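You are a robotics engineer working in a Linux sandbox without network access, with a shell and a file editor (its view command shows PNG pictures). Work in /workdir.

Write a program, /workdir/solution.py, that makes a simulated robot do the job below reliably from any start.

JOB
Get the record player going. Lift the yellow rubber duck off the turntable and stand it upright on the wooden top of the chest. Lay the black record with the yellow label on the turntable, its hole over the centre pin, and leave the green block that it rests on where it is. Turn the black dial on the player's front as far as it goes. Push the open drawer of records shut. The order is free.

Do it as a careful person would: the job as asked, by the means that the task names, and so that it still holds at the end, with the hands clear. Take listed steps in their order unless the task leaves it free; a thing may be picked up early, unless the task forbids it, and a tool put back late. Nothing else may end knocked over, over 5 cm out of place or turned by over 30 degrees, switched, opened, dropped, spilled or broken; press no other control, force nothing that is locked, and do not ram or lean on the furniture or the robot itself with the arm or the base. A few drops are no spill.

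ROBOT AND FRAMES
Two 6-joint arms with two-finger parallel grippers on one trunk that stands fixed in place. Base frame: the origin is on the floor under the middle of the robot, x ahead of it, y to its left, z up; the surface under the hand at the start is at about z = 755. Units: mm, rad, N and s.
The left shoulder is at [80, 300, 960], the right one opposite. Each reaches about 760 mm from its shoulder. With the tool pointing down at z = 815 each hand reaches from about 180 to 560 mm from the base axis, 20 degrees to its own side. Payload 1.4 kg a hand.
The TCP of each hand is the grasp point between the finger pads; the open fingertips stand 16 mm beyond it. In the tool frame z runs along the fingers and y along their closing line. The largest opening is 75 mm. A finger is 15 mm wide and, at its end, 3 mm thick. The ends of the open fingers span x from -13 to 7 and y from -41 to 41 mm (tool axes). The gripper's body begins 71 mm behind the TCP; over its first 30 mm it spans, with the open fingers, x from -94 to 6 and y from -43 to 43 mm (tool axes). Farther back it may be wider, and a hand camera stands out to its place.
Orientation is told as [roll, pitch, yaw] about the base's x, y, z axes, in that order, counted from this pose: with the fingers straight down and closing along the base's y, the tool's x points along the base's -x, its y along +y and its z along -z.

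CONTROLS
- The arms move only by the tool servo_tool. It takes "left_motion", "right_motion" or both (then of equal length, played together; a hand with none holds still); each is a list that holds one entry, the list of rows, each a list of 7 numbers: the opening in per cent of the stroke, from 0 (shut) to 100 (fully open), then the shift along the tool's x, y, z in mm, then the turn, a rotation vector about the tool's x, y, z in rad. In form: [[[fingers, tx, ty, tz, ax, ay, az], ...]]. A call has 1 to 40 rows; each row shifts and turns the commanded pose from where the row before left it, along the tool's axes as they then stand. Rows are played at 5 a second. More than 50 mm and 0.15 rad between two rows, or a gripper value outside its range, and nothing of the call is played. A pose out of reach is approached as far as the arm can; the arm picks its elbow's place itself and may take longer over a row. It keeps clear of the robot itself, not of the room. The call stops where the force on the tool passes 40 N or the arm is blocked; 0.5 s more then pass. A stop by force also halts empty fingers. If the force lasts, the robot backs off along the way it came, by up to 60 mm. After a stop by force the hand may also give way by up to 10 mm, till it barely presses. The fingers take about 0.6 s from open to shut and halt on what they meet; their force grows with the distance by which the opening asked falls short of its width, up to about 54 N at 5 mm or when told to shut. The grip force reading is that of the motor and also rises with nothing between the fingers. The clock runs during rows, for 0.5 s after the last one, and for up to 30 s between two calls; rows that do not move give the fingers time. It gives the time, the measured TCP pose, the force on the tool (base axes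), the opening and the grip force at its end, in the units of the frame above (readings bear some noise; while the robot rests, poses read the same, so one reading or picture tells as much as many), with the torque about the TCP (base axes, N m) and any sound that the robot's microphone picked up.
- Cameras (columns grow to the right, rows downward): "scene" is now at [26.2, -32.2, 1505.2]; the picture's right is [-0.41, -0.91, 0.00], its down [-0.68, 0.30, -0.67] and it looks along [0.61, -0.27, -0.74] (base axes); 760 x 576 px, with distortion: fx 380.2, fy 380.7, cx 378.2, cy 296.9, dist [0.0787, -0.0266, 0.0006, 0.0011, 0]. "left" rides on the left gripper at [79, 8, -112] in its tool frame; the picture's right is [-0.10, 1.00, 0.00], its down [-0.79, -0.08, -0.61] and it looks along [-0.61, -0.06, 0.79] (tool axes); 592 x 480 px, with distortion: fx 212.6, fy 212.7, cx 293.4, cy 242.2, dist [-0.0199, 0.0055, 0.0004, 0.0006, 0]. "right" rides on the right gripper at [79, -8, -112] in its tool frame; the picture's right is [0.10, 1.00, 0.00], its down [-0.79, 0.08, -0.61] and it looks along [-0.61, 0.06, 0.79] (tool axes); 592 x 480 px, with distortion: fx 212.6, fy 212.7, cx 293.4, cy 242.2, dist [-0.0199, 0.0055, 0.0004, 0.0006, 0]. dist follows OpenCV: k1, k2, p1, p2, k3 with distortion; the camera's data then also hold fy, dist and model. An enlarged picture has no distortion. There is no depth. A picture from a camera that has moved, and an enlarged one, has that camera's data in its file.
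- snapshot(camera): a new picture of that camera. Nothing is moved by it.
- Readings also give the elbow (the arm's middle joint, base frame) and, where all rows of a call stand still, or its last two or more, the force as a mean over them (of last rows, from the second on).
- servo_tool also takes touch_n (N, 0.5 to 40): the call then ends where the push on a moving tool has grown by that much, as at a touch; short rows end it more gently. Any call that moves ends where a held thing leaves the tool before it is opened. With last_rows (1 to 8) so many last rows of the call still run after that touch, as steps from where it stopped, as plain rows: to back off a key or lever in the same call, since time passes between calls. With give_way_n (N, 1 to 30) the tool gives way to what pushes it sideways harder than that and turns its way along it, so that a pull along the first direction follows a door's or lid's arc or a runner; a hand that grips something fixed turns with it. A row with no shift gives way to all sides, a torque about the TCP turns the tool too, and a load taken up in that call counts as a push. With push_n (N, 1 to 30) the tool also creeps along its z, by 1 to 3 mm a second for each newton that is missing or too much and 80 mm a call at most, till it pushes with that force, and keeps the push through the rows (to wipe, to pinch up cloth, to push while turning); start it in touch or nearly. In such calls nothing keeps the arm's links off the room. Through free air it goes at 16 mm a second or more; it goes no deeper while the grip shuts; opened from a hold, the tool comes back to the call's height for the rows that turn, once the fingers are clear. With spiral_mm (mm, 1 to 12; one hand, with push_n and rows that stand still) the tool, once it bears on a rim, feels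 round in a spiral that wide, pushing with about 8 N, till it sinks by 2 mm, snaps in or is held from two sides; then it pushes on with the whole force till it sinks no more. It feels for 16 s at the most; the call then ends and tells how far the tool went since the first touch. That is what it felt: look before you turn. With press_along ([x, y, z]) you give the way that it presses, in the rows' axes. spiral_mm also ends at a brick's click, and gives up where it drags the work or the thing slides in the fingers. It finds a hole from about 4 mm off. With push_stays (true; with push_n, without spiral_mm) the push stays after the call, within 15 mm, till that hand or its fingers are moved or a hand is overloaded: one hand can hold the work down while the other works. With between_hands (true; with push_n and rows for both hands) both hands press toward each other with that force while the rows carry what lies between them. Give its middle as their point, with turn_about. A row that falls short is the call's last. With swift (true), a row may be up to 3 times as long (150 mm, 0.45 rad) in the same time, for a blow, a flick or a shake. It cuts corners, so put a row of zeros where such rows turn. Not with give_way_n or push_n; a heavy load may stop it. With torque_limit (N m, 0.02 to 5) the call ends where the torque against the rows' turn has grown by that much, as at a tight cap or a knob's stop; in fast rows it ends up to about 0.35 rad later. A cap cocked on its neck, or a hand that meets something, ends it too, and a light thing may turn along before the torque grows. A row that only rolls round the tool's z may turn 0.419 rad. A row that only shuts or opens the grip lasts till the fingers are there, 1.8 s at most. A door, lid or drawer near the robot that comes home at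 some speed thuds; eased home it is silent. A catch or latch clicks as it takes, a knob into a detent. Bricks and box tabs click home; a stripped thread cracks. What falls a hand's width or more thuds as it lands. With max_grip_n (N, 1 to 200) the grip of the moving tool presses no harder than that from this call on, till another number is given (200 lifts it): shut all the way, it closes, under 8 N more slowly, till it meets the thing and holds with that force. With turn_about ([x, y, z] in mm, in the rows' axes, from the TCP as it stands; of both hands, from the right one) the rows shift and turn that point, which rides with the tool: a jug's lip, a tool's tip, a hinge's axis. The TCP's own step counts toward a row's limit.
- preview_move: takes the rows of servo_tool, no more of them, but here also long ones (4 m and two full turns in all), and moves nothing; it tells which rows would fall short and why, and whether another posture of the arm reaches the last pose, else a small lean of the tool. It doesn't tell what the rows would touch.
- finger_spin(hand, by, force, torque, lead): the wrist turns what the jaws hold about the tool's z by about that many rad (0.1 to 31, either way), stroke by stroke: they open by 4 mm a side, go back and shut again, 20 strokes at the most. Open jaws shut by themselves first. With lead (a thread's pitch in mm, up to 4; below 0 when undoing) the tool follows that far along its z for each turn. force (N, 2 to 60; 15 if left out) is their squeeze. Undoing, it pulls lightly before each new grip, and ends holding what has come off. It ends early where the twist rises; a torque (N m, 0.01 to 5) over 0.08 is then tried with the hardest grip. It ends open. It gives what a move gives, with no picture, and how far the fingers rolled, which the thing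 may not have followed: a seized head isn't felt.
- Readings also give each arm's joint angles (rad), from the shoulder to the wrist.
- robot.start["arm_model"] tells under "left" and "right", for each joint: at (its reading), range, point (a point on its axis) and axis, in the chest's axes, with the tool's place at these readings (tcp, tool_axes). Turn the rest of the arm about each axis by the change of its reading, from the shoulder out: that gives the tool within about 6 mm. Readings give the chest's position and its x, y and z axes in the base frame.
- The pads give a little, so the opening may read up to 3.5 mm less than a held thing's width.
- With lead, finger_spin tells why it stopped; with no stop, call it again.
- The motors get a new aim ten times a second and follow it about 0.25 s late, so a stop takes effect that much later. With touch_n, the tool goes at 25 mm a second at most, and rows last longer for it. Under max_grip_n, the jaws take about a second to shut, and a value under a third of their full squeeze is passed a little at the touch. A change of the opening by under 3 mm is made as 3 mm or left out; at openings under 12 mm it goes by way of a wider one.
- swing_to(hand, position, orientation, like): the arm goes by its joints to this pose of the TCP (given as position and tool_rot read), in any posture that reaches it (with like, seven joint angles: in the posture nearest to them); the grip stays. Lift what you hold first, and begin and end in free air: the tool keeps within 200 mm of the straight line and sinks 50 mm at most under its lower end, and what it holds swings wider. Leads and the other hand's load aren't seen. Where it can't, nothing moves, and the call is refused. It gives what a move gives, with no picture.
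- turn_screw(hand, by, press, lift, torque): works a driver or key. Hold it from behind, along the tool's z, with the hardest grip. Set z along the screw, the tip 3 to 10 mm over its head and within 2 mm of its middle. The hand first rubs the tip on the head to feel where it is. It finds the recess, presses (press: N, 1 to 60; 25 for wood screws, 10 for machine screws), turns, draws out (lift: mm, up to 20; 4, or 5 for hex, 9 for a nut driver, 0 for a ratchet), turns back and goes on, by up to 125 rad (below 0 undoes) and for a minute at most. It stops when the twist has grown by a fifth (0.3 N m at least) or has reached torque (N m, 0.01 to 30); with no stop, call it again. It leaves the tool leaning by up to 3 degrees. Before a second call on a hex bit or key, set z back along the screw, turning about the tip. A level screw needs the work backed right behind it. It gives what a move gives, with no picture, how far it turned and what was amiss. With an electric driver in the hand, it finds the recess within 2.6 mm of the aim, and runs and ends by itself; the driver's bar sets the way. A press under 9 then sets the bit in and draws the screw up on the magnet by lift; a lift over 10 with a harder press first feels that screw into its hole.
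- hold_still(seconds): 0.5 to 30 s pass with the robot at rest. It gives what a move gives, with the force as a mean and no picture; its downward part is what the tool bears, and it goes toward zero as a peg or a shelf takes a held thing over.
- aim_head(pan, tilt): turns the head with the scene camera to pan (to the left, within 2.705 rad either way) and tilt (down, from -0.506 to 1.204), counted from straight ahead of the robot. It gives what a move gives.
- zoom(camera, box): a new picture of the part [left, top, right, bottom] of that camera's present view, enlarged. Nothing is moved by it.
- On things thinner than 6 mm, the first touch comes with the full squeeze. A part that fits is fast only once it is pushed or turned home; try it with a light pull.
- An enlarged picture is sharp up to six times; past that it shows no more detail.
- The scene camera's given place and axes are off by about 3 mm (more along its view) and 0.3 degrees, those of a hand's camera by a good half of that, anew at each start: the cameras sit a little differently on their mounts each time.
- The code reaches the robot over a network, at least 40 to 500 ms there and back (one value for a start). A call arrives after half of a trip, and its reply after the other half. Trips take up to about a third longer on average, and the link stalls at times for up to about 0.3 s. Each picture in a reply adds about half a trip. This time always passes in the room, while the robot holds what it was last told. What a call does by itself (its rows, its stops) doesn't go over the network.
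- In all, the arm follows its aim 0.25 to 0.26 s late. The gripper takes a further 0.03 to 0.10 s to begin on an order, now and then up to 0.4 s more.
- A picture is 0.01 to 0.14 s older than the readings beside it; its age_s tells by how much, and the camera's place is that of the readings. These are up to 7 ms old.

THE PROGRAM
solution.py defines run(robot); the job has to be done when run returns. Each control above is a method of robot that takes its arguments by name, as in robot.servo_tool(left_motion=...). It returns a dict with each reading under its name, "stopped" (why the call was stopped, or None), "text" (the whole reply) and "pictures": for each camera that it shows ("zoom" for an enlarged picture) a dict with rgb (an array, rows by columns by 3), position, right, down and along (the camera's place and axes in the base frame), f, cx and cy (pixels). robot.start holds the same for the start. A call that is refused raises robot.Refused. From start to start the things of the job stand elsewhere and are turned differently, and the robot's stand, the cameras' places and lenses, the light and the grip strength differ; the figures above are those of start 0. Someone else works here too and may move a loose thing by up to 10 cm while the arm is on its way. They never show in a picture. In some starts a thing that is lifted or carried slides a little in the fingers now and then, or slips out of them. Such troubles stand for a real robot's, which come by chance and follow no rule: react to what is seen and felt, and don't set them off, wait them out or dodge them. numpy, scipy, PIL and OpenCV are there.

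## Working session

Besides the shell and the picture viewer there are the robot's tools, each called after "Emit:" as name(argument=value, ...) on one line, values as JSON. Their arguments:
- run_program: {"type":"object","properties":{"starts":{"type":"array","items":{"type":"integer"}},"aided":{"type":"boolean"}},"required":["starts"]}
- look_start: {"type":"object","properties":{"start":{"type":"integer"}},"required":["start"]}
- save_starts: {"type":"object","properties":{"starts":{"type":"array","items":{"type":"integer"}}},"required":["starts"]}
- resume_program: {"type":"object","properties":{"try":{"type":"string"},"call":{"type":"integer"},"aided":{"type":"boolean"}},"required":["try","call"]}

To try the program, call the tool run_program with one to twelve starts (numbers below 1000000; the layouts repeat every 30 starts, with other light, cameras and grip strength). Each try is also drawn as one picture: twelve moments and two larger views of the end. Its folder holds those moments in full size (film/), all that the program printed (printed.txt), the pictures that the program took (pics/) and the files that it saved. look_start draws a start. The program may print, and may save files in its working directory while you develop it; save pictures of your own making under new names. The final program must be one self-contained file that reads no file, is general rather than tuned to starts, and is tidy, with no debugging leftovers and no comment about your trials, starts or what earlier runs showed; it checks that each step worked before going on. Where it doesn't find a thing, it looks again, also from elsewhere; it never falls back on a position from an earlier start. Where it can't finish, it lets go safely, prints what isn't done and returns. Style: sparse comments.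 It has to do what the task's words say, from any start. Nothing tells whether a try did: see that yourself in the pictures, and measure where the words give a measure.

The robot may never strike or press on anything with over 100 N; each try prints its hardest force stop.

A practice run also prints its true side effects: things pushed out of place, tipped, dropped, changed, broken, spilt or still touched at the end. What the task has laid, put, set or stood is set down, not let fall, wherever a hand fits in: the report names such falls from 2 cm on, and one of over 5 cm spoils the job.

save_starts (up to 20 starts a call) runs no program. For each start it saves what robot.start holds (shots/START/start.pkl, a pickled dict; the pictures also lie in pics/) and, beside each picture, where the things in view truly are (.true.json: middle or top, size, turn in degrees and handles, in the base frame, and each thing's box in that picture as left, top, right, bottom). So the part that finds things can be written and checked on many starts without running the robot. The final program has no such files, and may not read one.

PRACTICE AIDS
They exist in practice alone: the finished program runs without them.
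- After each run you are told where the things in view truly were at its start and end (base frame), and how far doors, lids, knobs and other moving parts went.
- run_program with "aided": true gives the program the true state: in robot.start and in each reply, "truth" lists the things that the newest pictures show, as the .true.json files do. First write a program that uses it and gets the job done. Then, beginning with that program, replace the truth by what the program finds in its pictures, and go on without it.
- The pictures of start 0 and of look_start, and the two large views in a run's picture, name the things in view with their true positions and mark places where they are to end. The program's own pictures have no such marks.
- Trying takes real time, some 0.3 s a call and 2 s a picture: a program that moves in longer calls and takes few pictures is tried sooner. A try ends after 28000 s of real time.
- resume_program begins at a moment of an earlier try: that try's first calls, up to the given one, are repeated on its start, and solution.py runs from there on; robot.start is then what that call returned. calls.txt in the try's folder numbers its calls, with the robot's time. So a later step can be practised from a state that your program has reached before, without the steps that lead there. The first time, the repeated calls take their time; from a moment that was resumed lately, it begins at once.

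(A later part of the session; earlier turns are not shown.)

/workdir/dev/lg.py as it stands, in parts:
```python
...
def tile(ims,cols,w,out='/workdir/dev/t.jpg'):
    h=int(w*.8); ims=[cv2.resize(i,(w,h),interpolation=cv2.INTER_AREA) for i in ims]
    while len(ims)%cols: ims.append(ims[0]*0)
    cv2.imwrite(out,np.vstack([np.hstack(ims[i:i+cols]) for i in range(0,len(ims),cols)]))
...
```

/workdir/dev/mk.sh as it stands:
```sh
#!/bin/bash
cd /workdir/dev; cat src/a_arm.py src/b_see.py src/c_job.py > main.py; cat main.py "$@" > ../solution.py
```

View /workdir/dev/t.jpg

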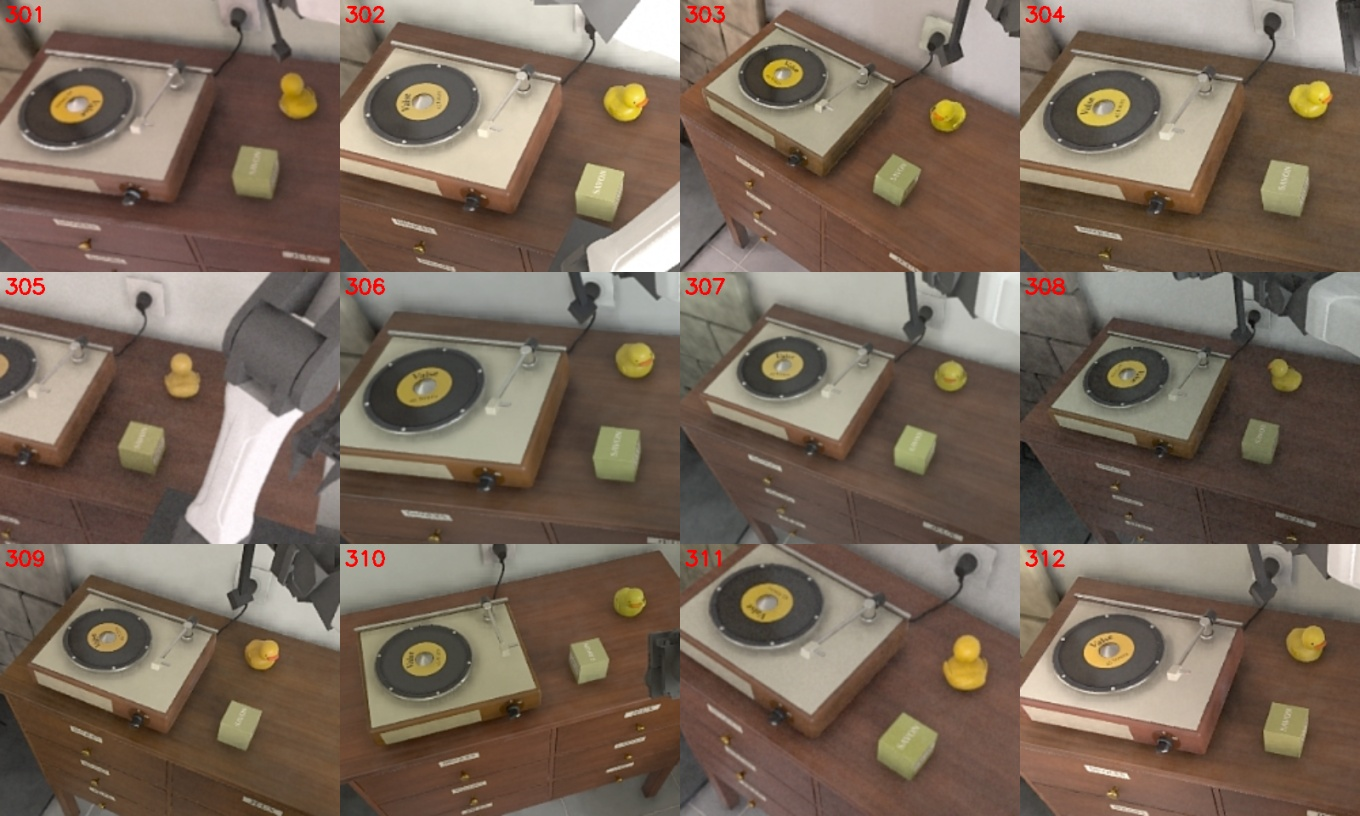

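Emit:
run_program(starts=[313,314,315,316,317,318,319,320,321,322,323,324])

```text
start 313: the program ran to its end; ended at 416 s after 157 calls; force stops 0; side effects: none; picture: runs/035_start313/film.png
truly, at the start (base frame, mm): rubber duck middle [784.0, -55.0, 878.0], turned -134.0 degrees; music chest top top [648.0, -291.0, 756.0], turned -132.0 degrees; valse record middle [487.0, -294.0, 817.0], turned -42.0 degrees; turntable top [759.0, -82.0, 840.0], turned -132.0 degrees; record player dial middle [554.0, -92.0, 796.0], turned to 0.0 degrees (shut 0.0, open 60.0); records drawer middle [706.0, -52.0, 628.0], slid to 70.0 (shut 0.0, open 299.0); block of soap middle [487.0, -294.0, 786.0], turned -42.0 degrees; cards drawer middle [469.0, -421.0, 628.0], slid to 0.0 (shut 0.0, open 299.0); tone arm middle [678.0, -218.0, 870.0], turned to -13.6 degrees (shut -14.0, open 0.0); tone arm pivot middle [719.0, -254.0, 855.0], turned to 0.0 degrees (shut 0.0, open 36.0); record player middle [732.0, -111.0, 798.0], turned -132.0 degrees; record player cord middle [793.0, -357.0, 773.0]; tango record middle [606.0, -91.0, 591.0], turned -34.0 degrees; turntable middle [759.0, -82.0, 835.0], turned to -0.0 degrees (shut 0.0, open 360.0); record player plug middle [809.0, -436.0, 856.0], turned -132.0 degrees; maps drawer middle [469.0, -421.0, 476.0], slid to 0.0 (shut 0.0, open 299.0)
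truly, at the end (base frame, mm): rubber duck middle [632.0, -420.0, 794.0], turned -14.0 degrees; music chest top top [648.0, -291.0, 756.0], turned -132.0 degrees; valse record middle [759.0, -81.0, 841.0], turned -116.0 degrees; turntable top [759.0, -82.0, 840.0], turned -100.0 degrees; record player dial middle [554.0, -92.0, 796.0], turned to 60.0 degrees (shut 0.0, open 60.0); records drawer middle [758.0, -99.0, 628.0], slid to -0.0 (shut 0.0, open 299.0); block of soap middle [487.0, -294.0, 786.0], turned -42.0 degrees; cards drawer middle [469.0, -421.0, 628.0], slid to 0.0 (shut 0.0, open 299.0); record player plug middle [809.0, -436.0, 856.0], turned -132.0 degrees; tone arm pivot middle [719.0, -254.0, 855.0], turned to 0.0 degrees (shut 0.0, open 36.0); tone arm middle [678.0, -218.0, 871.0], turned to -13.7 degrees (shut -14.0, open 0.0); record player cord middle [793.0, -357.0, 773.0]
truly, parts that move: record player dial turns from 0 (shut) to 60 (open) degrees: 0 at the start, 0 to 60 on the way, 60 at the end; records drawer slides from 0 (shut) to 299 (open) mm: 70 at the start, -0 to 70 on the way, -0 at the end; cards drawer slides from 0 (shut) to 299 (open) mm: 0 at the start, 0 to 0 on the way, 0 at the end; tone arm turns from -14 (shut) to 0 (open) degrees: -13.6 at the start, -13.7 to -13.6 on the way, -13.7 at the end; tone arm pivot turns from 0 (shut) to 36 (open) degrees: 0 at the start, 0 to 0 on the way, 0 at the end; turntable turns from 0 (shut) to 360 (open) degrees: -0 at the start, -134.4 to 2366.4 on the way, 2366.4 at the end; maps drawer slides from 0 (shut) to 299 (open) mm: 0 at the start, 0 to 0 on the way, 0 at the end; candles drawer slides from 0 (shut) to 299 (open) mm: 0 at the start, 0 to 0 on the way, 0 at the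 end
Done.

start 314: the program ran to its end; ended at 268 s after 114 calls; force stops 0; side effects: none; picture: runs/035_start314/film.png
truly, at the start (base frame, mm): rubber duck middle [761.0, -158.0, 881.0], turned -177.0 degrees; valse record middle [440.0, -324.0, 820.0], turned -46.0 degrees; turntable top [726.0, -130.0, 843.0], turned -136.0 degrees; record player dial middle [520.0, -126.0, 799.0], turned to 0.0 degrees (shut 0.0, open 60.0); records drawer middle [674.0, -97.0, 631.0], slid to 70.0 (shut 0.0, open 299.0); block of soap middle [440.0, -324.0, 789.0], turned -46.0 degrees; tone arm middle [636.0, -260.0, 874.0], turned to -13.6 degrees (shut -14.0, open 0.0); tone arm pivot middle [674.0, -299.0, 858.0], turned to 0.0 degrees (shut 0.0, open 36.0); cards drawer middle [413.0, -448.0, 631.0], slid to 0.0 (shut 0.0, open 299.0); record player middle [697.0, -158.0, 802.0], turned -136.0 degrees; turntable middle [726.0, -130.0, 838.0], turned to 0.0 degrees (shut 0.0, open 360.0); tango record middle [572.0, -128.0, 595.0], turned -38.0 degrees; record player plug middle [752.0, -487.0, 859.0], turned -136.0 degrees; java record middle [704.0, -265.0, 595.0], turned 150.0 degrees; maps drawer middle [413.0, -448.0, 479.0], slid to 0.0 (shut 0.0, open 299.0)
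truly, at the end (base frame, mm): rubber duck middle [587.0, -481.0, 797.0], turned 179.0 degrees; music chest top top [601.0, -332.0, 760.0], turned -136.0 degrees; valse record middle [725.0, -130.0, 844.0], turned -28.0 degrees; turntable top [726.0, -130.0, 843.0], turned -139.0 degrees; record player dial middle [520.0, -126.0, 799.0], turned to 60.0 degrees (shut 0.0, open 60.0); records drawer middle [723.0, -147.0, 631.0], slid to -0.0 (shut 0.0, open 299.0); block of soap middle [440.0, -324.0, 789.0], turned -46.0 degrees; record player plug middle [752.0, -487.0, 859.0], turned -136.0 degrees; tone arm pivot middle [674.0, -299.0, 858.0], turned to 0.0 degrees (shut 0.0, open 36.0); tone arm middle [636.0, -260.0, 874.0], turned to -13.7 degrees (shut -14.0, open 0.0); record player cord middle [741.0, -406.0, 776.0]; cards drawer middle [413.0, -448.0, 631.0], slid to 0.0 (shut 0.0, open 299.0)
truly, parts that move: record player dial turns from 0 (shut) to 60 (open) degrees: 0 at the start, 0 to 60 on the way, 60 at the end; records drawer slides from 0 (shut) to 299 (open) mm: 70 at the start, -0 to 70 on the way, -0 at the end; tone arm turns from -14 (shut) to 0 (open) degrees: -13.6 at the start, -13.7 to -13.6 on the way, -13.7 at the end; tone arm pivot turns from 0 (shut) to 36 (open) degrees: 0 at the start, 0 to 0 on the way, 0 at the end; cards drawer slides from 0 (shut) to 299 (open) mm: 0 at the start, 0 to 0 on the way, 0 at the end; turntable turns from 0 (shut) to 360 (open) degrees: 0 at the start, -1 to 2370.9 on the way, 2370.9 at the end; maps drawer slides from 0 (shut) to 299 (open) mm: 0 at the start, 0 to 0 on the way, 0 at the end; candles drawer slides from 0 (shut) to 299 (open) mm: 0 at the start, 0 to 0 on the way, 0 at the end
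Done.

start 315: the program ran to its end; ended at 278 s after 115 calls; force stops 0; side effects: none; picture: runs/035_start315/film.png
truly, at the start (base frame, mm): rubber duck middle [542.0, -570.0, 877.0], turned 65.0 degrees; music chest top top [282.0, -658.0, 755.0], turned -174.0 degrees; valse record middle [161.0, -551.0, 816.0], turned -84.0 degrees; turntable top [505.0, -577.0, 839.0], turned -174.0 degrees; record player dial middle [346.0, -446.0, 795.0], turned to 0.0 degrees (shut 0.0, open 60.0); records drawer middle [485.0, -520.0, 626.0], slid to 70.0 (shut 0.0, open 299.0); block of soap middle [161.0, -551.0, 785.0], turned -84.0 degrees; tone arm middle [353.0, -623.0, 869.0], turned to -13.6 degrees (shut -14.0, open 0.0); tone arm pivot middle [359.0, -677.0, 854.0], turned to 0.0 degrees (shut 0.0, open 36.0); record player cord middle [345.0, -803.0, 772.0]; record player plug middle [303.0, -873.0, 855.0], turned -174.0 degrees; cards drawer middle [62.0, -632.0, 626.0], slid to 0.0 (shut 0.0, open 299.0); record player middle [465.0, -581.0, 797.0], turned -174.0 degrees; turntable middle [505.0, -577.0, 833.0], turned to -0.0 degrees (shut 0.0, open 360.0); tango record middle [386.0, -480.0, 590.0], turned -76.0 degrees; candle snuffer middle [436.0, 309.0, 472.0], turned 101.0 degrees
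truly, at the end (base frame, mm): rubber duck middle [190.0, -769.0, 792.0], turned 39.0 degrees; music chest top top [282.0, -658.0, 755.0], turned -174.0 degrees; valse record middle [505.0, -577.0, 840.0], turned 74.0 degrees; turntable top [505.0, -577.0, 839.0], turned 46.0 degrees; record player dial middle [346.0, -446.0, 795.0], turned to 60.0 degrees (shut 0.0, open 60.0); records drawer middle [492.0, -590.0, 626.0], slid to -0.0 (shut 0.0, open 299.0)
truly, parts that move: record player dial turns from 0 (shut) to 60 (open) degrees: 0 at the start, 0 to 60 on the way, 60 at the end; records drawer slides from 0 (shut) to 299 (open) mm: 70 at the start, -0 to 70 on the way, -0 at the end; tone arm turns from -14 (shut) to 0 (open) degrees: -13.6 at the start, -13.7 to -13.6 on the way, -13.7 at the end; tone arm pivot turns from 0 (shut) to 36 (open) degrees: 0 at the start, 0 to 0 on the way, 0 at the end; cards drawer slides from 0 (shut) to 299 (open) mm: 0 at the start, 0 to 0 on the way, 0 at the end; turntable turns from 0 (shut) to 360 (open) degrees: -0 at the start, -0 to 3166.3 on the way, 3166.3 at the end; maps drawer slides from 0 (shut) to 299 (open) mm: 0 at the start, 0 to 0 on the way, 0 at the end; candles drawer slides from 0 (shut) to 299 (open) mm: 0 at the start, 0 to 0 on the way, 0 at the end
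Done.

start 316: the program ran to its end; ended at 288 s after 165 calls; force stops 0; side effects: none; picture: runs/035_start316/film.png
truly, at the start (base frame, mm): rubber duck middle [728.0, -205.0, 879.0], turned -39.0 degrees; valse record middle [448.0, -325.0, 818.0], turned -51.0 degrees; turntable top [751.0, -159.0, 841.0], turned -141.0 degrees; record player dial middle [547.0, -136.0, 797.0], turned to 0.0 degrees (shut 0.0, open 60.0); records drawer middle [703.0, -122.0, 629.0], slid to 70.0 (shut 0.0, open 299.0); block of soap middle [448.0, -325.0, 787.0], turned -51.0 degrees; tone arm middle [649.0, -280.0, 871.0], turned to -13.6 degrees (shut -14.0, open 0.0); tone arm pivot middle [683.0, -323.0, 856.0], turned to 0.0 degrees (shut 0.0, open 36.0); cards drawer middle [410.0, -446.0, 629.0], slid to 0.0 (shut 0.0, open 299.0); record player middle [720.0, -184.0, 799.0], turned -141.0 degrees; turntable middle [751.0, -159.0, 836.0], turned to 0.0 degrees (shut 0.0, open 360.0); tango record middle [598.0, -143.0, 592.0], turned -43.0 degrees; record player plug middle [743.0, -517.0, 857.0], turned -141.0 degrees; maps drawer middle [410.0, -446.0, 477.0], slid to 0.0 (shut 0.0, open 299.0); java record middle [716.0, -292.0, 592.0], turned 145.0 degrees
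truly, at the end (base frame, mm): rubber duck middle [724.0, -288.0, 865.0], turned 46.0 degrees; music chest top top [608.0, -348.0, 757.0], turned -141.0 degrees; valse record middle [751.0, -160.0, 842.0], turned 34.0 degrees; turntable top [751.0, -159.0, 841.0], turned -72.0 degrees; record player dial middle [547.0, -136.0, 797.0], turned to 60.0 degrees (shut 0.0, open 60.0); records drawer middle [747.0, -177.0, 629.0], slid to -0.0 (shut 0.0, open 299.0); record player plug middle [743.0, -517.0, 857.0], turned -141.0 degrees; block of soap middle [448.0, -325.0, 787.0], turned -51.0 degrees; tone arm pivot middle [683.0, -323.0, 856.0], turned to 0.0 degrees (shut 0.0, open 36.0); tone arm middle [649.0, -280.0, 872.0], turned to -13.7 degrees (shut -14.0, open 0.0); record player cord middle [740.0, -436.0, 774.0]; cards drawer middle [410.0, -446.0, 629.0], slid to 0.0 (shut 0.0, open 299.0)
truly, parts that move: record player dial turns from 0 (shut) to 60 (open) degrees: 0 at the start, 0 to 60 on the way, 60 at the end; records drawer slides from 0 (shut) to 299 (open) mm: 70 at the start, -0 to 70 on the way, -0 at the end; tone arm turns from -14 (shut) to 0 (open) degrees: -13.6 at the start, -13.7 to -13.6 on the way, -13.7 at the end; tone arm pivot turns from 0 (shut) to 36 (open) degrees: 0 at the start, 0 to 0 on the way, 0 at the end; cards drawer slides from 0 (shut) to 299 (open) mm: 0 at the start, 0 to 0 on the way, 0 at the end; turntable turns from 0 (shut) to 360 (open) degrees: 0 at the start, -0.3 to 5032 on the way, 5032 at the end; maps drawer slides from 0 (shut) to 299 (open) mm: 0 at the start, 0 to 0 on the way, 0 at the end; candles drawer slides from 0 (shut) to 299 (open) mm: 0 at the start, 0 to 0 on the way, 0 at the end
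Hitch: the hand has lost its load.
Hitch: the duck is not where it was.
Hitch: the duck is not where it was.
Hitch: the duck is not where it was.
Hitch: the duck is not where it was.
Not done: the duck is not stood on the chest.

start 317: the program ran to its end; ended at 395 s after 151 calls; force stops 0; side effects: none; picture: runs/035_start317/film.png
truly, at the start (base frame, mm): rubber duck middle [753.0, -29.0, 879.0], turned 56.0 degrees; music chest top top [682.0, -243.0, 757.0], turned -130.0 degrees; valse record middle [521.0, -250.0, 818.0], turned -40.0 degrees; turntable top [787.0, -30.0, 841.0], turned -130.0 degrees; record player dial middle [582.0, -46.0, 797.0], turned to 0.0 degrees (shut 0.0, open 60.0); records drawer middle [733.0, -2.0, 628.0], slid to 70.0 (shut 0.0, open 299.0); block of soap middle [521.0, -250.0, 787.0], turned -40.0 degrees; cards drawer middle [506.0, -377.0, 628.0], slid to 0.0 (shut 0.0, open 299.0); tone arm middle [710.0, -168.0, 871.0], turned to -13.6 degrees (shut -14.0, open 0.0); tone arm pivot middle [751.0, -203.0, 856.0], turned to 0.0 degrees (shut 0.0, open 36.0); maps drawer middle [506.0, -377.0, 476.0], slid to 0.0 (shut 0.0, open 299.0); record player middle [761.0, -61.0, 799.0], turned -130.0 degrees; record player cord middle [829.0, -304.0, 774.0]
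truly, at the end (base frame, mm): rubber duck middle [703.0, -385.0, 794.0], turned 111.0 degrees; music chest top top [682.0, -243.0, 757.0], turned -130.0 degrees; valse record middle [788.0, -30.0, 842.0], turned 93.0 degrees; turntable top [787.0, -30.0, 841.0], turned 104.0 degrees; record player dial middle [582.0, -46.0, 797.0], turned to 60.0 degrees (shut 0.0, open 60.0); records drawer middle [786.0, -48.0, 628.0], slid to -0.0 (shut 0.0, open 299.0); record player plug middle [847.0, -383.0, 857.0], turned -130.0 degrees; block of soap middle [521.0, -250.0, 787.0], turned -40.0 degrees; tone arm pivot middle [751.0, -203.0, 856.0], turned to 0.0 degrees (shut 0.0, open 36.0); tone arm middle [710.0, -168.0, 871.0], turned to -13.7 degrees (shut -14.0, open 0.0); record player cord middle [829.0, -304.0, 774.0]; cards drawer middle [506.0, -377.0, 628.0], slid to 0.0 (shut 0.0, open 299.0)
truly, parts that move: record player dial turns from 0 (shut) to 60 (open) degrees: 0 at the start, 0 to 60 on the way, 60 at the end; records drawer slides from 0 (shut) to 299 (open) mm: 70 at the start, -0 to 70 on the way, -0 at the end; cards drawer slides from 0 (shut) to 299 (open) mm: 0 at the start, 0 to 0 on the way, 0 at the end; tone arm turns from -14 (shut) to 0 (open) degrees: -13.6 at the start, -13.7 to -13.6 on the way, -13.7 at the end; tone arm pivot turns from 0 (shut) to 36 (open) degrees: 0 at the start, 0 to 0 on the way, 0 at the end; maps drawer slides from 0 (shut) to 299 (open) mm: 0 at the start, 0 to 0 on the way, 0 at the end; turntable turns from 0 (shut) to 360 (open) degrees: -0 at the start, -40.4 to 2580.9 on the way, 2580.9 at the end; candles drawer slides from 0 (shut) to 299 (open) mm: 0 at the start, 0 to 0 on the way, 0 at the end
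Hitch: the hand has lost its load.
Done.

start 318: the program ran to its end; ended at 425 s after 184 calls; force stops 0; side effects: none; picture: runs/035_start318/film.png
truly, at the start (base frame, mm): rubber duck middle [485.0, -597.0, 872.0], turned -129.0 degrees; music chest top top [251.0, -638.0, 750.0], turned -174.0 degrees; valse record middle [129.0, -533.0, 811.0], turned -84.0 degrees; turntable top [474.0, -556.0, 834.0], turned -174.0 degrees; record player dial middle [314.0, -426.0, 790.0], turned to 0.0 degrees (shut 0.0, open 60.0); records drawer middle [453.0, -498.0, 622.0], slid to 70.0 (shut 0.0, open 299.0); tone arm middle [322.0, -603.0, 865.0], turned to -13.6 degrees (shut -14.0, open 0.0); block of soap middle [129.0, -533.0, 780.0], turned -84.0 degrees; tone arm pivot middle [329.0, -657.0, 849.0], turned to 0.0 degrees (shut 0.0, open 36.0); record player middle [434.0, -560.0, 792.0], turned -174.0 degrees; turntable middle [474.0, -556.0, 829.0], turned to 0.0 degrees (shut 0.0, open 360.0); record player plug middle [274.0, -853.0, 850.0], turned -174.0 degrees; record player cord middle [315.0, -783.0, 767.0]; cards drawer middle [31.0, -615.0, 622.0], slid to 0.0 (shut 0.0, open 299.0)
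truly, at the end (base frame, mm): rubber duck middle [157.0, -733.0, 788.0], turned -156.0 degrees; music chest top top [251.0, -638.0, 750.0], turned -174.0 degrees; valse record middle [473.0, -556.0, 835.0], turned -81.0 degrees; turntable top [474.0, -556.0, 834.0], turned -104.0 degrees; record player dial middle [314.0, -427.0, 790.0], turned to 60.0 degrees (shut 0.0, open 60.0); records drawer middle [461.0, -568.0, 622.0], slid to -0.0 (shut 0.0, open 299.0)
truly, parts that move: record player dial turns from 0 (shut) to 60 (open) degrees: 0 at the start, 0 to 60 on the way, 60 at the end; records drawer slides from 0 (shut) to 299 (open) mm: 70 at the start, 0 to 70 on the way, -0 at the end; tone arm turns from -14 (shut) to 0 (open) degrees: -13.6 at the start, -13.7 to -13.6 on the way, -13.7 at the end; tone arm pivot turns from 0 (shut) to 36 (open) degrees: 0 at the start, 0 to 0 on the way, 0 at the end; turntable turns from 0 (shut) to 360 (open) degrees: 0 at the start, -0.4 to 2846 on the way, 2846 at the end; cards drawer slides from 0 (shut) to 299 (open) mm: 0 at the start, 0 to 0 on the way, 0 at the end; candles drawer slides from 0 (shut) to 299 (open) mm: 0 at the start, 0 to 0 on the way, 0 at the end; batteries drawer slides from 0 (shut) to 299 (open) mm: 0 at the start, 0 to 0 on the way, 0 at the end
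Done.

start 319: the simulator could not run this start; take another

start 320: the program ran to its end; ended at 277 s after 127 calls; force stops 0; side effects: none; picture: runs/035_start320/film.png
truly, at the start (base frame, mm): rubber duck middle [709.0, -110.0, 887.0], turned 50.0 degrees; music chest top top [652.0, -320.0, 766.0], turned -132.0 degrees; valse record middle [491.0, -322.0, 827.0], turned -42.0 degrees; turntable top [764.0, -111.0, 850.0], turned -132.0 degrees; record player dial middle [559.0, -120.0, 806.0], turned to 0.0 degrees (shut 0.0, open 60.0); records drawer middle [711.0, -82.0, 637.0], slid to 70.0 (shut 0.0, open 299.0); block of soap middle [491.0, -322.0, 796.0], turned -42.0 degrees; tone arm middle [682.0, -247.0, 880.0], turned to -13.6 degrees (shut -14.0, open 0.0); cards drawer middle [472.0, -448.0, 637.0], slid to 0.0 (shut 0.0, open 299.0); tone arm pivot middle [723.0, -283.0, 865.0], turned to 0.0 degrees (shut 0.0, open 36.0); record player middle [737.0, -141.0, 808.0], turned -132.0 degrees; tango record middle [611.0, -119.0, 601.0], turned -34.0 degrees; turntable middle [764.0, -111.0, 844.0], turned to -0.0 degrees (shut 0.0, open 360.0); maps drawer middle [472.0, -448.0, 485.0], slid to 0.0 (shut 0.0, open 299.0); record player plug middle [812.0, -466.0, 866.0], turned -132.0 degrees
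truly, at the end (base frame, mm): rubber duck middle [627.0, -454.0, 803.0], turned -1.0 degrees; music chest top top [652.0, -320.0, 766.0], turned -132.0 degrees; valse record middle [764.0, -111.0, 851.0], turned 8.0 degrees; turntable top [764.0, -111.0, 850.0], turned -137.0 degrees; record player dial middle [559.0, -120.0, 806.0], turned to 60.0 degrees (shut 0.0, open 60.0); records drawer middle [763.0, -129.0, 637.0], slid to -0.0 (shut 0.0, open 299.0); block of soap middle [491.0, -322.0, 796.0], turned -42.0 degrees; cards drawer middle [472.0, -448.0, 637.0], slid to 0.0 (shut 0.0, open 299.0); record player plug middle [812.0, -466.0, 866.0], turned -132.0 degrees; tone arm pivot middle [723.0, -283.0, 865.0], turned to 0.0 degrees (shut 0.0, open 36.0); tone arm middle [682.0, -247.0, 880.0], turned to -13.7 degrees (shut -14.0, open 0.0); record player cord middle [796.0, -387.0, 783.0]
truly, parts that move: record player dial turns from 0 (shut) to 60 (open) degrees: 0 at the start, 0 to 60 on the way, 60 at the end; records drawer slides from 0 (shut) to 299 (open) mm: 70 at the start, -0 to 70 on the way, -0 at the end; tone arm turns from -14 (shut) to 0 (open) degrees: -13.6 at the start, -13.7 to -13.6 on the way, -13.7 at the end; cards drawer slides from 0 (shut) to 299 (open) mm: 0 at the start, 0 to 0 on the way, 0 at the end; tone arm pivot turns from 0 (shut) to 36 (open) degrees: 0 at the start, 0 to 0 on the way, 0 at the end; turntable turns from 0 (shut) to 360 (open) degrees: -0 at the start, -2.1 to 2053.1 on the way, 2053.1 at the end; maps drawer slides from 0 (shut) to 299 (open) mm: 0 at the start, 0 to 0 on the way, 0 at the end; candles drawer slides from 0 (shut) to 299 (open) mm: 0 at the start, 0 to 0 on the way, 0 at the end
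Done.

start 321: the program ran to its end; ended at 265 s after 112 calls; force stops 0; side effects: none; picture: runs/035_start321/film.png
truly, at the start (base frame, mm): rubber duck middle [560.0, -553.0, 888.0], turned -4.0 degrees; music chest top top [321.0, -667.0, 766.0], turned -174.0 degrees; valse record middle [199.0, -562.0, 827.0], turned -84.0 degrees; turntable top [544.0, -585.0, 850.0], turned -174.0 degrees; record player dial middle [384.0, -456.0, 806.0], turned to 0.0 degrees (shut 0.0, open 60.0); records drawer middle [523.0, -528.0, 637.0], slid to 70.0 (shut 0.0, open 299.0); block of soap middle [199.0, -562.0, 796.0], turned -84.0 degrees; tone arm middle [393.0, -632.0, 880.0], turned to -13.6 degrees (shut -14.0, open 0.0); tone arm pivot middle [399.0, -686.0, 865.0], turned to 0.0 degrees (shut 0.0, open 36.0); cards drawer middle [101.0, -644.0, 637.0], slid to 0.0 (shut 0.0, open 299.0); record player cord middle [385.0, -813.0, 783.0]; record player plug middle [344.0, -882.0, 866.0], turned -174.0 degrees; record player middle [504.0, -589.0, 808.0], turned -174.0 degrees; turntable middle [544.0, -585.0, 844.0], turned to -0.0 degrees (shut 0.0, open 360.0); tango record middle [424.0, -489.0, 601.0], turned -76.0 degrees; maps drawer middle [101.0, -644.0, 485.0], slid to 0.0 (shut 0.0, open 299.0)
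truly, at the end (base frame, mm): rubber duck middle [225.0, -762.0, 803.0], turned -7.0 degrees; music chest top top [321.0, -667.0, 766.0], turned -174.0 degrees; valse record middle [544.0, -586.0, 851.0], turned -4.0 degrees; turntable top [544.0, -585.0, 850.0], turned -37.0 degrees; record player dial middle [384.0, -456.0, 806.0], turned to 60.0 degrees (shut 0.0, open 60.0); records drawer middle [531.0, -597.0, 637.0], slid to -0.0 (shut 0.0, open 299.0)
truly, parts that move: record player dial turns from 0 (shut) to 60 (open) degrees: 0 at the start, 0 to 60 on the way, 60 at the end; records drawer slides from 0 (shut) to 299 (open) mm: 70 at the start, -0 to 70 on the way, -0 at the end; tone arm turns from -14 (shut) to 0 (open) degrees: -13.6 at the start, -13.7 to -13.6 on the way, -13.7 at the end; tone arm pivot turns from 0 (shut) to 36 (open) degrees: 0 at the start, 0 to 0 on the way, 0 at the end; cards drawer slides from 0 (shut) to 299 (open) mm: 0 at the start, 0 to 0 on the way, 0 at the end; turntable turns from 0 (shut) to 360 (open) degrees: -0 at the start, -0 to 2623.9 on the way, 2623.9 at the end; maps drawer slides from 0 (shut) to 299 (open) mm: 0 at the start, 0 to 0 on the way, 0 at the end; candles drawer slides from 0 (shut) to 299 (open) mm: 0 at the start, 0 to 0 on the way, 0 at the end
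Done.

start 322: the program ran to its end; ended at 242 s after 115 calls; force stops 0; side effects: none; picture: runs/035_start322/film.png
truly, at the start (base frame, mm): rubber duck middle [736.0, -123.0, 881.0], turned 138.0 degrees; music chest top top [639.0, -277.0, 759.0], turned -136.0 degrees; valse record middle [478.0, -267.0, 820.0], turned -46.0 degrees; turntable top [765.0, -76.0, 843.0], turned -136.0 degrees; record player dial middle [560.0, -71.0, 799.0], turned to 0.0 degrees (shut 0.0, open 60.0); records drawer middle [714.0, -43.0, 631.0], slid to 70.0 (shut 0.0, open 299.0); block of soap middle [478.0, -267.0, 789.0], turned -46.0 degrees; cards drawer middle [450.0, -392.0, 631.0], slid to 0.0 (shut 0.0, open 299.0); tone arm middle [674.0, -205.0, 874.0], turned to -13.6 degrees (shut -14.0, open 0.0); tone arm pivot middle [712.0, -244.0, 858.0], turned to 0.0 degrees (shut 0.0, open 36.0); record player cord middle [778.0, -353.0, 776.0]; record player middle [736.0, -104.0, 802.0], turned -136.0 degrees; record player plug middle [788.0, -433.0, 859.0], turned -136.0 degrees; maps drawer middle [450.0, -392.0, 479.0], slid to 0.0 (shut 0.0, open 299.0); tango record middle [612.0, -73.0, 595.0], turned -38.0 degrees; turntable middle [765.0, -76.0, 838.0], turned to -0.0 degrees (shut 0.0, open 360.0)
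truly, at the end (base frame, mm): rubber duck middle [663.0, -419.0, 797.0], turned 139.0 degrees; music chest top top [639.0, -277.0, 759.0], turned -136.0 degrees; valse record middle [766.0, -76.0, 844.0], turned 109.0 degrees; turntable top [765.0, -76.0, 843.0], turned -1.0 degrees; record player dial middle [560.0, -71.0, 799.0], turned to 60.0 degrees (shut 0.0, open 60.0); records drawer middle [763.0, -93.0, 631.0], slid to -0.0 (shut 0.0, open 299.0); tone arm middle [674.0, -205.0, 874.0], turned to -13.7 degrees (shut -14.0, open 0.0); tone arm pivot middle [712.0, -244.0, 858.0], turned to 0.0 degrees (shut 0.0, open 36.0); block of soap middle [478.0, -267.0, 789.0], turned -46.0 degrees; turntable middle [765.0, -76.0, 838.0], turned to 4544.2 degrees (shut 0.0, open 360.0)
truly, parts that move: record player dial turns from 0 (shut) to 60 (open) degrees: 0 at the start, 0 to 60 on the way, 60 at the end; records drawer slides from 0 (shut) to 299 (open) mm: 70 at the start, -0 to 70 on the way, -0 at the end; cards drawer slides from 0 (shut) to 299 (open) mm: 0 at the start, 0 to 0 on the way, 0 at the end; tone arm turns from -14 (shut) to 0 (open) degrees: -13.6 at the start, -13.7 to -13.6 on the way, -13.7 at the end; tone arm pivot turns from 0 (shut) to 36 (open) degrees: 0 at the start, 0 to 0 on the way, 0 at the end; maps drawer slides from 0 (shut) to 299 (open) mm: 0 at the start, 0 to 0 on the way, 0 at the end; turntable turns from 0 (shut) to 360 (open) degrees: -0 at the start, -1.1 to 4544.2 on the way, 4544.2 at the end; candles drawer slides from 0 (shut) to 299 (open) mm: 0 at the start, 0 to 0 on the way, 0 at the end
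Done.

start 323: the program ran to its end; ended at 280 s after 131 calls; force stops 0; side effects: none; picture: runs/035_start323/film.png
truly, at the start (base frame, mm): rubber duck middle [719.0, -113.0, 873.0], turned 127.0 degrees; valse record middle [460.0, -282.0, 812.0], turned -44.0 degrees; turntable top [740.0, -80.0, 835.0], turned -134.0 degrees; record player dial middle [535.0, -82.0, 791.0], turned to 0.0 degrees (shut 0.0, open 60.0); records drawer middle [688.0, -49.0, 623.0], slid to 70.0 (shut 0.0, open 299.0)
truly, at the end (base frame, mm): rubber duck middle [618.0, -437.0, 789.0], turned 172.0 degrees; music chest top top [621.0, -285.0, 752.0], turned -134.0 degrees; valse record middle [740.0, -81.0, 836.0], turned 113.0 degrees; turntable top [740.0, -80.0, 835.0], turned 47.0 degrees; record player dial middle [535.0, -82.0, 791.0], turned to 60.0 degrees (shut 0.0, open 60.0); records drawer middle [738.0, -98.0, 623.0], slid to -0.0 (shut 0.0, open 299.0); tone arm middle [654.0, -213.0, 866.0], turned to -13.7 degrees (shut -14.0, open 0.0); tone arm pivot middle [693.0, -251.0, 850.0], turned to 0.0 degrees (shut 0.0, open 36.0)
truly, parts that move: record player dial turns from 0 (shut) to 60 (open) degrees: 0 at the start, 0 to 60 on the way, 60 at the end; records drawer slides from 0 (shut) to 299 (open) mm: 70 at the start, -0 to 70 on the way, -0 at the end; cards drawer slides from 0 (shut) to 299 (open) mm: 0 at the start, 0 to 0 on the way, 0 at the end; tone arm turns from -14 (shut) to 0 (open) degrees: -13.6 at the start, -13.7 to -13.6 on the way, -13.7 at the end; tone arm pivot turns from 0 (shut) to 36 (open) degrees: 0 at the start, 0 to 0 on the way, 0 at the end; turntable turns from 0 (shut) to 360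 (open) degrees: -0 at the start, -39.1 to 2747.6 on the way, 2747.6 at the end; candles drawer slides from 0 (shut) to 299 (open) mm: 0 at the start, 0 to 0 on the way, 0 at the end; maps drawer slides from 0 (shut) to 299 (open) mm: 0 at the start, 0 to 0 on the way, 0 at the end
Done.

start 324: the program ran to its end; ended at 314 s after 130 calls; force stops 0; side effects: none; picture: runs/035_start324/film.png
truly, at the start (base frame, mm): rubber duck middle [730.0, -187.0, 878.0], turned 48.0 degrees; valse record middle [451.0, -395.0, 817.0], turned -51.0 degrees; turntable top [754.0, -230.0, 840.0], turned -141.0 degrees; record player dial middle [549.0, -207.0, 796.0], turned to 0.0 degrees (shut 0.0, open 60.0); records drawer middle [706.0, -192.0, 628.0], slid to 70.0 (shut 0.0, open 299.0); block of soap middle [451.0, -395.0, 786.0], turned -51.0 degrees; tone arm middle [651.0, -351.0, 870.0], turned to -13.6 degrees (shut -14.0, open 0.0); cards drawer middle [412.0, -517.0, 628.0], slid to 0.0 (shut 0.0, open 299.0); record player middle [722.0, -255.0, 798.0], turned -141.0 degrees; turntable middle [754.0, -230.0, 835.0], turned to -0.0 degrees (shut 0.0, open 360.0); tango record middle [601.0, -214.0, 591.0], turned -43.0 degrees; record player cord middle [742.0, -507.0, 773.0]; java record middle [719.0, -363.0, 591.0], turned 145.0 degrees; record player plug middle [745.0, -588.0, 856.0], turned -141.0 degrees
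truly, at the end (base frame, mm): rubber duck middle [582.0, -545.0, 794.0], turned -5.0 degrees; music chest top top [610.0, -419.0, 756.0], turned -141.0 degrees; valse record middle [753.0, -230.0, 841.0], turned -32.0 degrees; turntable top [754.0, -230.0, 840.0], turned 166.0 degrees; record player dial middle [549.0, -207.0, 796.0], turned to 60.0 degrees (shut 0.0, open 60.0); records drawer middle [749.0, -247.0, 628.0], slid to -0.0 (shut 0.0, open 299.0); tone arm middle [651.0, -351.0, 871.0], turned to -13.7 degrees (shut -14.0, open 0.0); tone arm pivot middle [686.0, -393.0, 855.0], turned to 0.0 degrees (shut 0.0, open 36.0); turntable middle [754.0, -230.0, 835.0], turned to 4732.5 degrees (shut 0.0, open 360.0)
truly, parts that move: record player dial turns from 0 (shut) to 60 (open) degrees: 0 at the start, 0 to 60 on the way, 60 at the end; records drawer slides from 0 (shut) to 299 (open) mm: 70 at the start, -0 to 70 on the way, -0 at the end; tone arm turns from -14 (shut) to 0 (open) degrees: -13.6 at the start, -13.7 to -13.6 on the way, -13.7 at the end; cards drawer slides from 0 (shut) to 299 (open) mm: 0 at the start, 0 to 0 on the way, 0 at the end; turntable turns from 0 (shut) to 360 (open) degrees: -0 at the start, -4.3 to 4732.5 on the way, 4732.5 at the end; tone arm pivot turns from 0 (shut) to 36 (open) degrees: 0 at the start, 0 to 0 on the way, 0 at the end; candles drawer slides from 0 (shut) to 299 (open) mm: 0 at the start, 0 to 0 on the way, 0 at the end; maps drawer slides from 0 (shut) to 299 (open) mm: 0 at the start, 0 to 0 on the way, 0 at the end
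Done.
```

```bash
cd /workdir/dev; ./mk.sh hook.py
```

```text
(no output)
```

Emit:
run_program(starts=[316], aided=true)

```text
start 316: the program ran to its end; ended at 241 s after 132 calls; force stops 0; side effects: none; picture: runs/036_start316/film.png
truly, at the start (base frame, mm): rubber duck middle [728.0, -205.0, 879.0], turned -39.0 degrees; valse record middle [448.0, -325.0, 818.0], turned -51.0 degrees; turntable top [751.0, -159.0, 841.0], turned -141.0 degrees; record player dial middle [547.0, -136.0, 797.0], turned to 0.0 degrees (shut 0.0, open 60.0); records drawer middle [703.0, -122.0, 629.0], slid to 70.0 (shut 0.0, open 299.0); block of soap middle [448.0, -325.0, 787.0], turned -51.0 degrees; tone arm middle [649.0, -280.0, 871.0], turned to -13.6 degrees (shut -14.0, open 0.0); tone arm pivot middle [683.0, -323.0, 856.0], turned to 0.0 degrees (shut 0.0, open 36.0); cards drawer middle [410.0, -446.0, 629.0], slid to 0.0 (shut 0.0, open 299.0); record player middle [720.0, -184.0, 799.0], turned -141.0 degrees; turntable middle [751.0, -159.0, 836.0], turned to 0.0 degrees (shut 0.0, open 360.0); tango record middle [598.0, -143.0, 592.0], turned -43.0 degrees; record player plug middle [743.0, -517.0, 857.0], turned -141.0 degrees; maps drawer middle [410.0, -446.0, 477.0], slid to 0.0 (shut 0.0, open 299.0); java record middle [716.0, -292.0, 592.0], turned 145.0 degrees
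truly, at the end (base frame, mm): rubber duck middle [565.0, -468.0, 795.0], turned -24.0 degrees; music chest top top [608.0, -348.0, 757.0], turned -141.0 degrees; valse record middle [750.0, -159.0, 842.0], turned 7.0 degrees; turntable top [751.0, -159.0, 841.0], turned -96.0 degrees; record player dial middle [547.0, -136.0, 797.0], turned to 60.0 degrees (shut 0.0, open 60.0); records drawer middle [747.0, -177.0, 629.0], slid to -0.0 (shut 0.0, open 299.0); record player plug middle [743.0, -517.0, 857.0], turned -141.0 degrees; block of soap middle [448.0, -325.0, 787.0], turned -51.0 degrees; tone arm pivot middle [683.0, -323.0, 856.0], turned to 0.0 degrees (shut 0.0, open 36.0); tone arm middle [649.0, -280.0, 872.0], turned to -13.7 degrees (shut -14.0, open 0.0); record player cord middle [740.0, -436.0, 774.0]; cards drawer middle [410.0, -446.0, 629.0], slid to 0.0 (shut 0.0, open 299.0)
truly, parts that move: record player dial turns from 0 (shut) to 60 (open) degrees: 0 at the start, 0 to 60 on the way, 60 at the end; records drawer slides from 0 (shut) to 299 (open) mm: 70 at the start, -0 to 70 on the way, -0 at the end; tone arm turns from -14 (shut) to 0 (open) degrees: -13.6 at the start, -13.7 to -13.6 on the way, -13.7 at the end; tone arm pivot turns from 0 (shut) to 36 (open) degrees: 0 at the start, 0 to 0 on the way, 0 at the end; cards drawer slides from 0 (shut) to 299 (open) mm: 0 at the start, 0 to 0 on the way, 0 at the end; turntable turns from 0 (shut) to 360 (open) degrees: 0 at the start, -0.6 to 4907.7 on the way, 4907.7 at the end; maps drawer slides from 0 (shut) to 299 (open) mm: 0 at the start, 0 to 0 on the way, 0 at the end; candles drawer slides from 0 (shut) to 299 (open) mm: 0 at the start, 0 to 0 on the way, 0 at the end
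Done.
```

```bash
cd /workdir/dev; ./mk.sh; grep -n -B9 -A42 "lost its load" ../runs/036_start316/dev.txt | grep -v "learn\|find_label\|zoom scene" | cut -c1-170; sed -n '/^def duck_patch/,/^def drawer_gap/p' src/b_see.py | head -130
```

```text
def duck_patch(view, uv, free):
    """Tells for a grid of pixels how far each shows the duck, and which show its beak."""
    yellow, chroma, rgb = (sample(image, uv) for image in (view.yellow, view.chroma, view.rgb))
    ground, level = np.percentile(yellow[free], [40, 95])
    pure, strong = (yellow - ground) / (level - ground + 1e-6), chroma / (np.percentile(chroma[free], 95) + 1e-6)
    duck = np.clip(4 * np.minimum(pure - 0.52, strong - 0.38) + 0.5, 0, 1)
    body = duck > 0.5
    if level < max(0.25, ground + 0.05) or not body.any():
        return None
    red, green = rgb[..., 0], rgb[..., 1]
    enclosed = binary_closing(np.pad(body, 12), np.ones((3, 3)), 8)[12:-12, 12:-12]
    glare = enclosed & (green >= np.percentile(green[body], 60))
    hue = green / (red + 1)
    beak = enclosed & free & (hue < np.median(hue[body]) - 0.15) & (red > 0.7 * np.median(red[body]))
    return np.where(binary_fill_holes(body | glare | beak) & ~body, 1, duck), beak


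def fit_duck(view, guess, sigma, known_yaw=None):
    """Fits the upright duck to the yellow outline and the red beak around guess; returns overlap, place, yaw."""
    if known_yaw is None:
        yaws, yaw_sigma, least_area = sweep_of(0, 315, 45), np.inf, 330
    else:
        yaws, yaw_sigma, least_area = known_yaw + sweep_of(-80, 80, 40), 0.5, 120
    middle = guess + 35 * UP
    sight = unit(middle - view.position)
    across = unit(np.cross(sight, UP))
    steps = np.linspace(-75, 75, 56)[:, None]
    points = middle + (steps * across)[:, None] + steps * np.cross(sight, across)
    uv, rays = view.project(points), unit(points - view.position)
    free = sample(view.free, uv) > 0.99
    if guess[2] < DECK / 2:
        free &= box_distance(points[:, :, None] - np.outer(np.arange(20, 200, 8), sight), *PLAYER).min(2) > 5
    patch = duck_patch(view, uv, free) if free.mean() > 0.1 else None
    if patch is None:
        return 0., guess, 0.
    target, beak_rays, rays = patch[0][free], rays[patch[1]], rays[free]
    beak_ray = unit(np.median(beak_rays, 0)) if len(beak_rays) > 10 else np.zeros(3)

    def cover(x, softness):
        return duck_cover(view, rays, guess + x[:3], turn(x[3] * UP), softness)

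    def misfit(x, softness):
        beak = guess + x[:3] + turn(x[3] * UP) @ (HEAD + 21 * BEAK)
        miss = np.cross(beak - view.position, beak_ray)
        prior = (x - [0, 0, 0, yaws.mean()]) / [sigma, sigma, 1, yaw_sigma]
        return np.r_[cover(x, softness) - target, prior, 4 * miss / np.sqrt(miss @ miss + 200)]

    def solve(x, softness):
        return least_squares(misfit, x, x_scale=[1, 1, 1, .05], max_nfev=12, args=(softness,))

    rough = sorted((solve(np.array([0, 0, 0, yaw]), 3.) for yaw in yaws), key=lambda r: r.cost)
    x = min((solve(r.x, 1.5) for r in rough[:3]), key=lambda r: r.cost).x
    model = cover(x, 1.)
    return np.minimum(model, target).sum() / max(np.maximum(model, target).sum(), least_area), guess + x[:3], x[3]


def find_duck(view):
    found = [(0., None, 0.)]
    for blob in view.yellow_blobs(0.22) + view.yellow_blobs(0.33) + view.yellow_blobs(0.5):
        ray = unit(view.rays(blob).mean(0))
        for floor in (MAT, DECK, 0.):
            guess = view.at_height(ray, floor + 32) - 32 * UP
            area = len(blob) * (np.linalg.norm(guess - view.position) / view.focal[0]) ** 2
            if over_chest(guess) and floor_under(guess) == floor and 1200 < area < 20000:
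                found.append(fit_duck(view, guess, 15))
    return max(found, key=lambda f: f[0])


def fit_label(view, guess, spread, normal=UP, **options):
    """Returns the share of the label's edge that was found, its centre and its normal."""
    edges = placed(LABEL_EDGES, guess, tilted(normal))
    fit = EdgeFit(view, view.chroma, view.free, edges, guess, spread).search(**options)
    return fit.support / len(edges), guess + fit.x[3:], turn(fit.x[:3]) @ normal


def label_guesses(view, rays, heights):
    """Level at the given heights, where None is the height that the patch's width tells, or leaning."""
    ray = unit(rays.mean(0))

    def by_width(across):
        low, high = np.percentile(np.arctan2(rays @ across, rays @ ray), [0.5, 99.5])
        return view.position + unit(ray + across * (low + high) / 2) * 0.97 * LABEL / np.sin((high - low) / 2 + 1e-4)

    centre = by_width(unit(np.cross(ray, UP)))
    if -120 < centre[2] < 200:
        yield from ((centre if z is None else view.at_height(ray, z), UP) for z in heights)
    (_, minor, major), ways = np.linalg.eigh(np.cov(rays.T) + 1e-12 * EYE)
    centre = by_width(ways[:, 2])
    normal = unit(np.sign(ways[2, 1]) * ways[:, 1] * np.sqrt(major - minor) - ray * np.sqrt(minor))
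    if -60 < centre[2] < 220 and 0.6 < normal[2] < LEVEL:
        yield centre, normal


def find_label(view, heights):
    found = [(0., None, UP)]
    for blob in view.yellow_blobs(0.2) + view.yellow_blobs(0.45):
        for guess, normal in label_guesses(view, view.rays(blob), heights):
            spread = variances(.04, .04, .001, 6, 6, 6) * (1 if normal[2] > LEVEL else 6)
            if over_chest(guess, -30):
                found.append(fit_label(view, guess, spread, normal, tries=500, blur=2.))
    return max(found, key=lambda f: f[0] * (1 if f[2][2] > LEVEL else 0.9 * (f[0] > 0.65)))


def dial_angle(view):
    """The turn of the dial, told by the white mark on its wing; None where the mark is not seen."""
    face = DIAL - 11 * BACK
    scale = view.focal[0] / np.linalg.norm(face - view.position)
    image = cv2.GaussianBlur(np.log(view.grey + 15), (0, 0), 0.35 * scale)
    mark = front_patch(-1.1, 1.1, 4, 12.2, 0, 1)

    def match(angles, xs, zs):
        angle, x, z = combinations(angles, xs, zs)
        axes, origin = np.swapaxes(turn(np.outer(angle, BACK)), 1, 2), face + np.stack([x, 0 * x, z], 1)[:, None]
        inside, outside = (sample(image, view.project(origin + (mark[:, 0] + side * mark[:, 2]) @ axes))
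                           for side in (.4, -.4))
        score = np.tanh(3 * (inside - outside)).mean(1) + (inside - outside).mean(1)
        return [values[score.argmax()] for values in (score, angle, x, z)]

    _, angle, x, z = match(sweep_of(-12, 78, 3), *[np.linspace(-5, 5, 26)] * 2)
    fine = np.linspace(-1, 1, 21)
    score, angle, _, _ = match(angle + rad(5) * fine, x + 0.8 * fine, z + 0.8 * fine)
    return angle if score > 1.15 else None


def drawer_gap(view):
```

```bash
cd /workdir/dev; ls ../runs/035_start316/pics | grep png | tr '\n' ' ' | cut -c1-700; echo; sed -n 34,62p ../runs/035_start316/calls.txt | tr '\n' ';'; python - <<'E'
from lg import *
D='/workdir/runs/035_start316/pics/'
R=sorted(glob.glob(D+'*_right.png')); Z=sorted(glob.glob(D+'*_zoom.png'))
print([r[-13:-10] for r in R])
tile([cv2.imread(Z[8])]+[cv2.imread(r) for r in R[6:9]],2,560)
E
```

```text
000_left.png 000_right.png 000_scene.png 002_scene.png 004_scene.png 005_zoom.png 006_zoom.png 007_zoom.png 008_zoom.png 011_right.png 014_right.png 017_right.png 035_scene.png 036_zoom.png 037_zoom.png 038_zoom.png 039_zoom.png 043_right.png 045_right.png 055_scene.png 056_zoom.png 057_zoom.png 058_zoom.png 062_right.png 065_right.png 068_scene.png 069_zoom.png 070_zoom.png 071_zoom.png 075_right.png 079_right.png 082_scene.png 083_zoom.png 084_zoom.png 085_zoom.png 089_right.png 091_right.png 093_scene.png 094_zoom.png 095_zoom.png 096_zoom.png 099_right.png 102_right.png 104_scene.png 105_zoom.png 106_zoom.png 107_zoom.png 111_right.png 112_zoom.png 116_right.png 117_zoom.png 131_right.pn

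34 77.5 s snapshot;35 79.9 s servo_tool;36 80.0 s snapshot;37 82.9 s servo_tool;38 86.1 s servo_tool;39 87.4 s servo_tool;40 93.8 s servo_tool;41 95.2 s servo_tool;42 99.1 s servo_tool;43 99.2 s snapshot;44 99.3 s zoom;45 100.0 s zoom;46 101.5 s zoom;47 103.6 s servo_tool;48 107.5 s servo_tool;49 107.6 s snapshot;50 110.8 s servo_tool;51 111.5 s servo_tool;52 111.6 s snapshot;53 114.9 s servo_tool;54 114.9 s snapshot;55 115.1 s zoom;56 115.9 s zoom;57 117.8 s zoom;58 119.9 s servo_tool;59 122.9 s servo_tool;60 123.0 s snapshot;61 126.7 s servo_tool;62 127.5 s servo_tool;['000', '011', '014', '017', '043', '045', '062', '065', '075', '079', '089', '091', '099', '102', '111', '116', '131', '141', '163', '167', '184']
```

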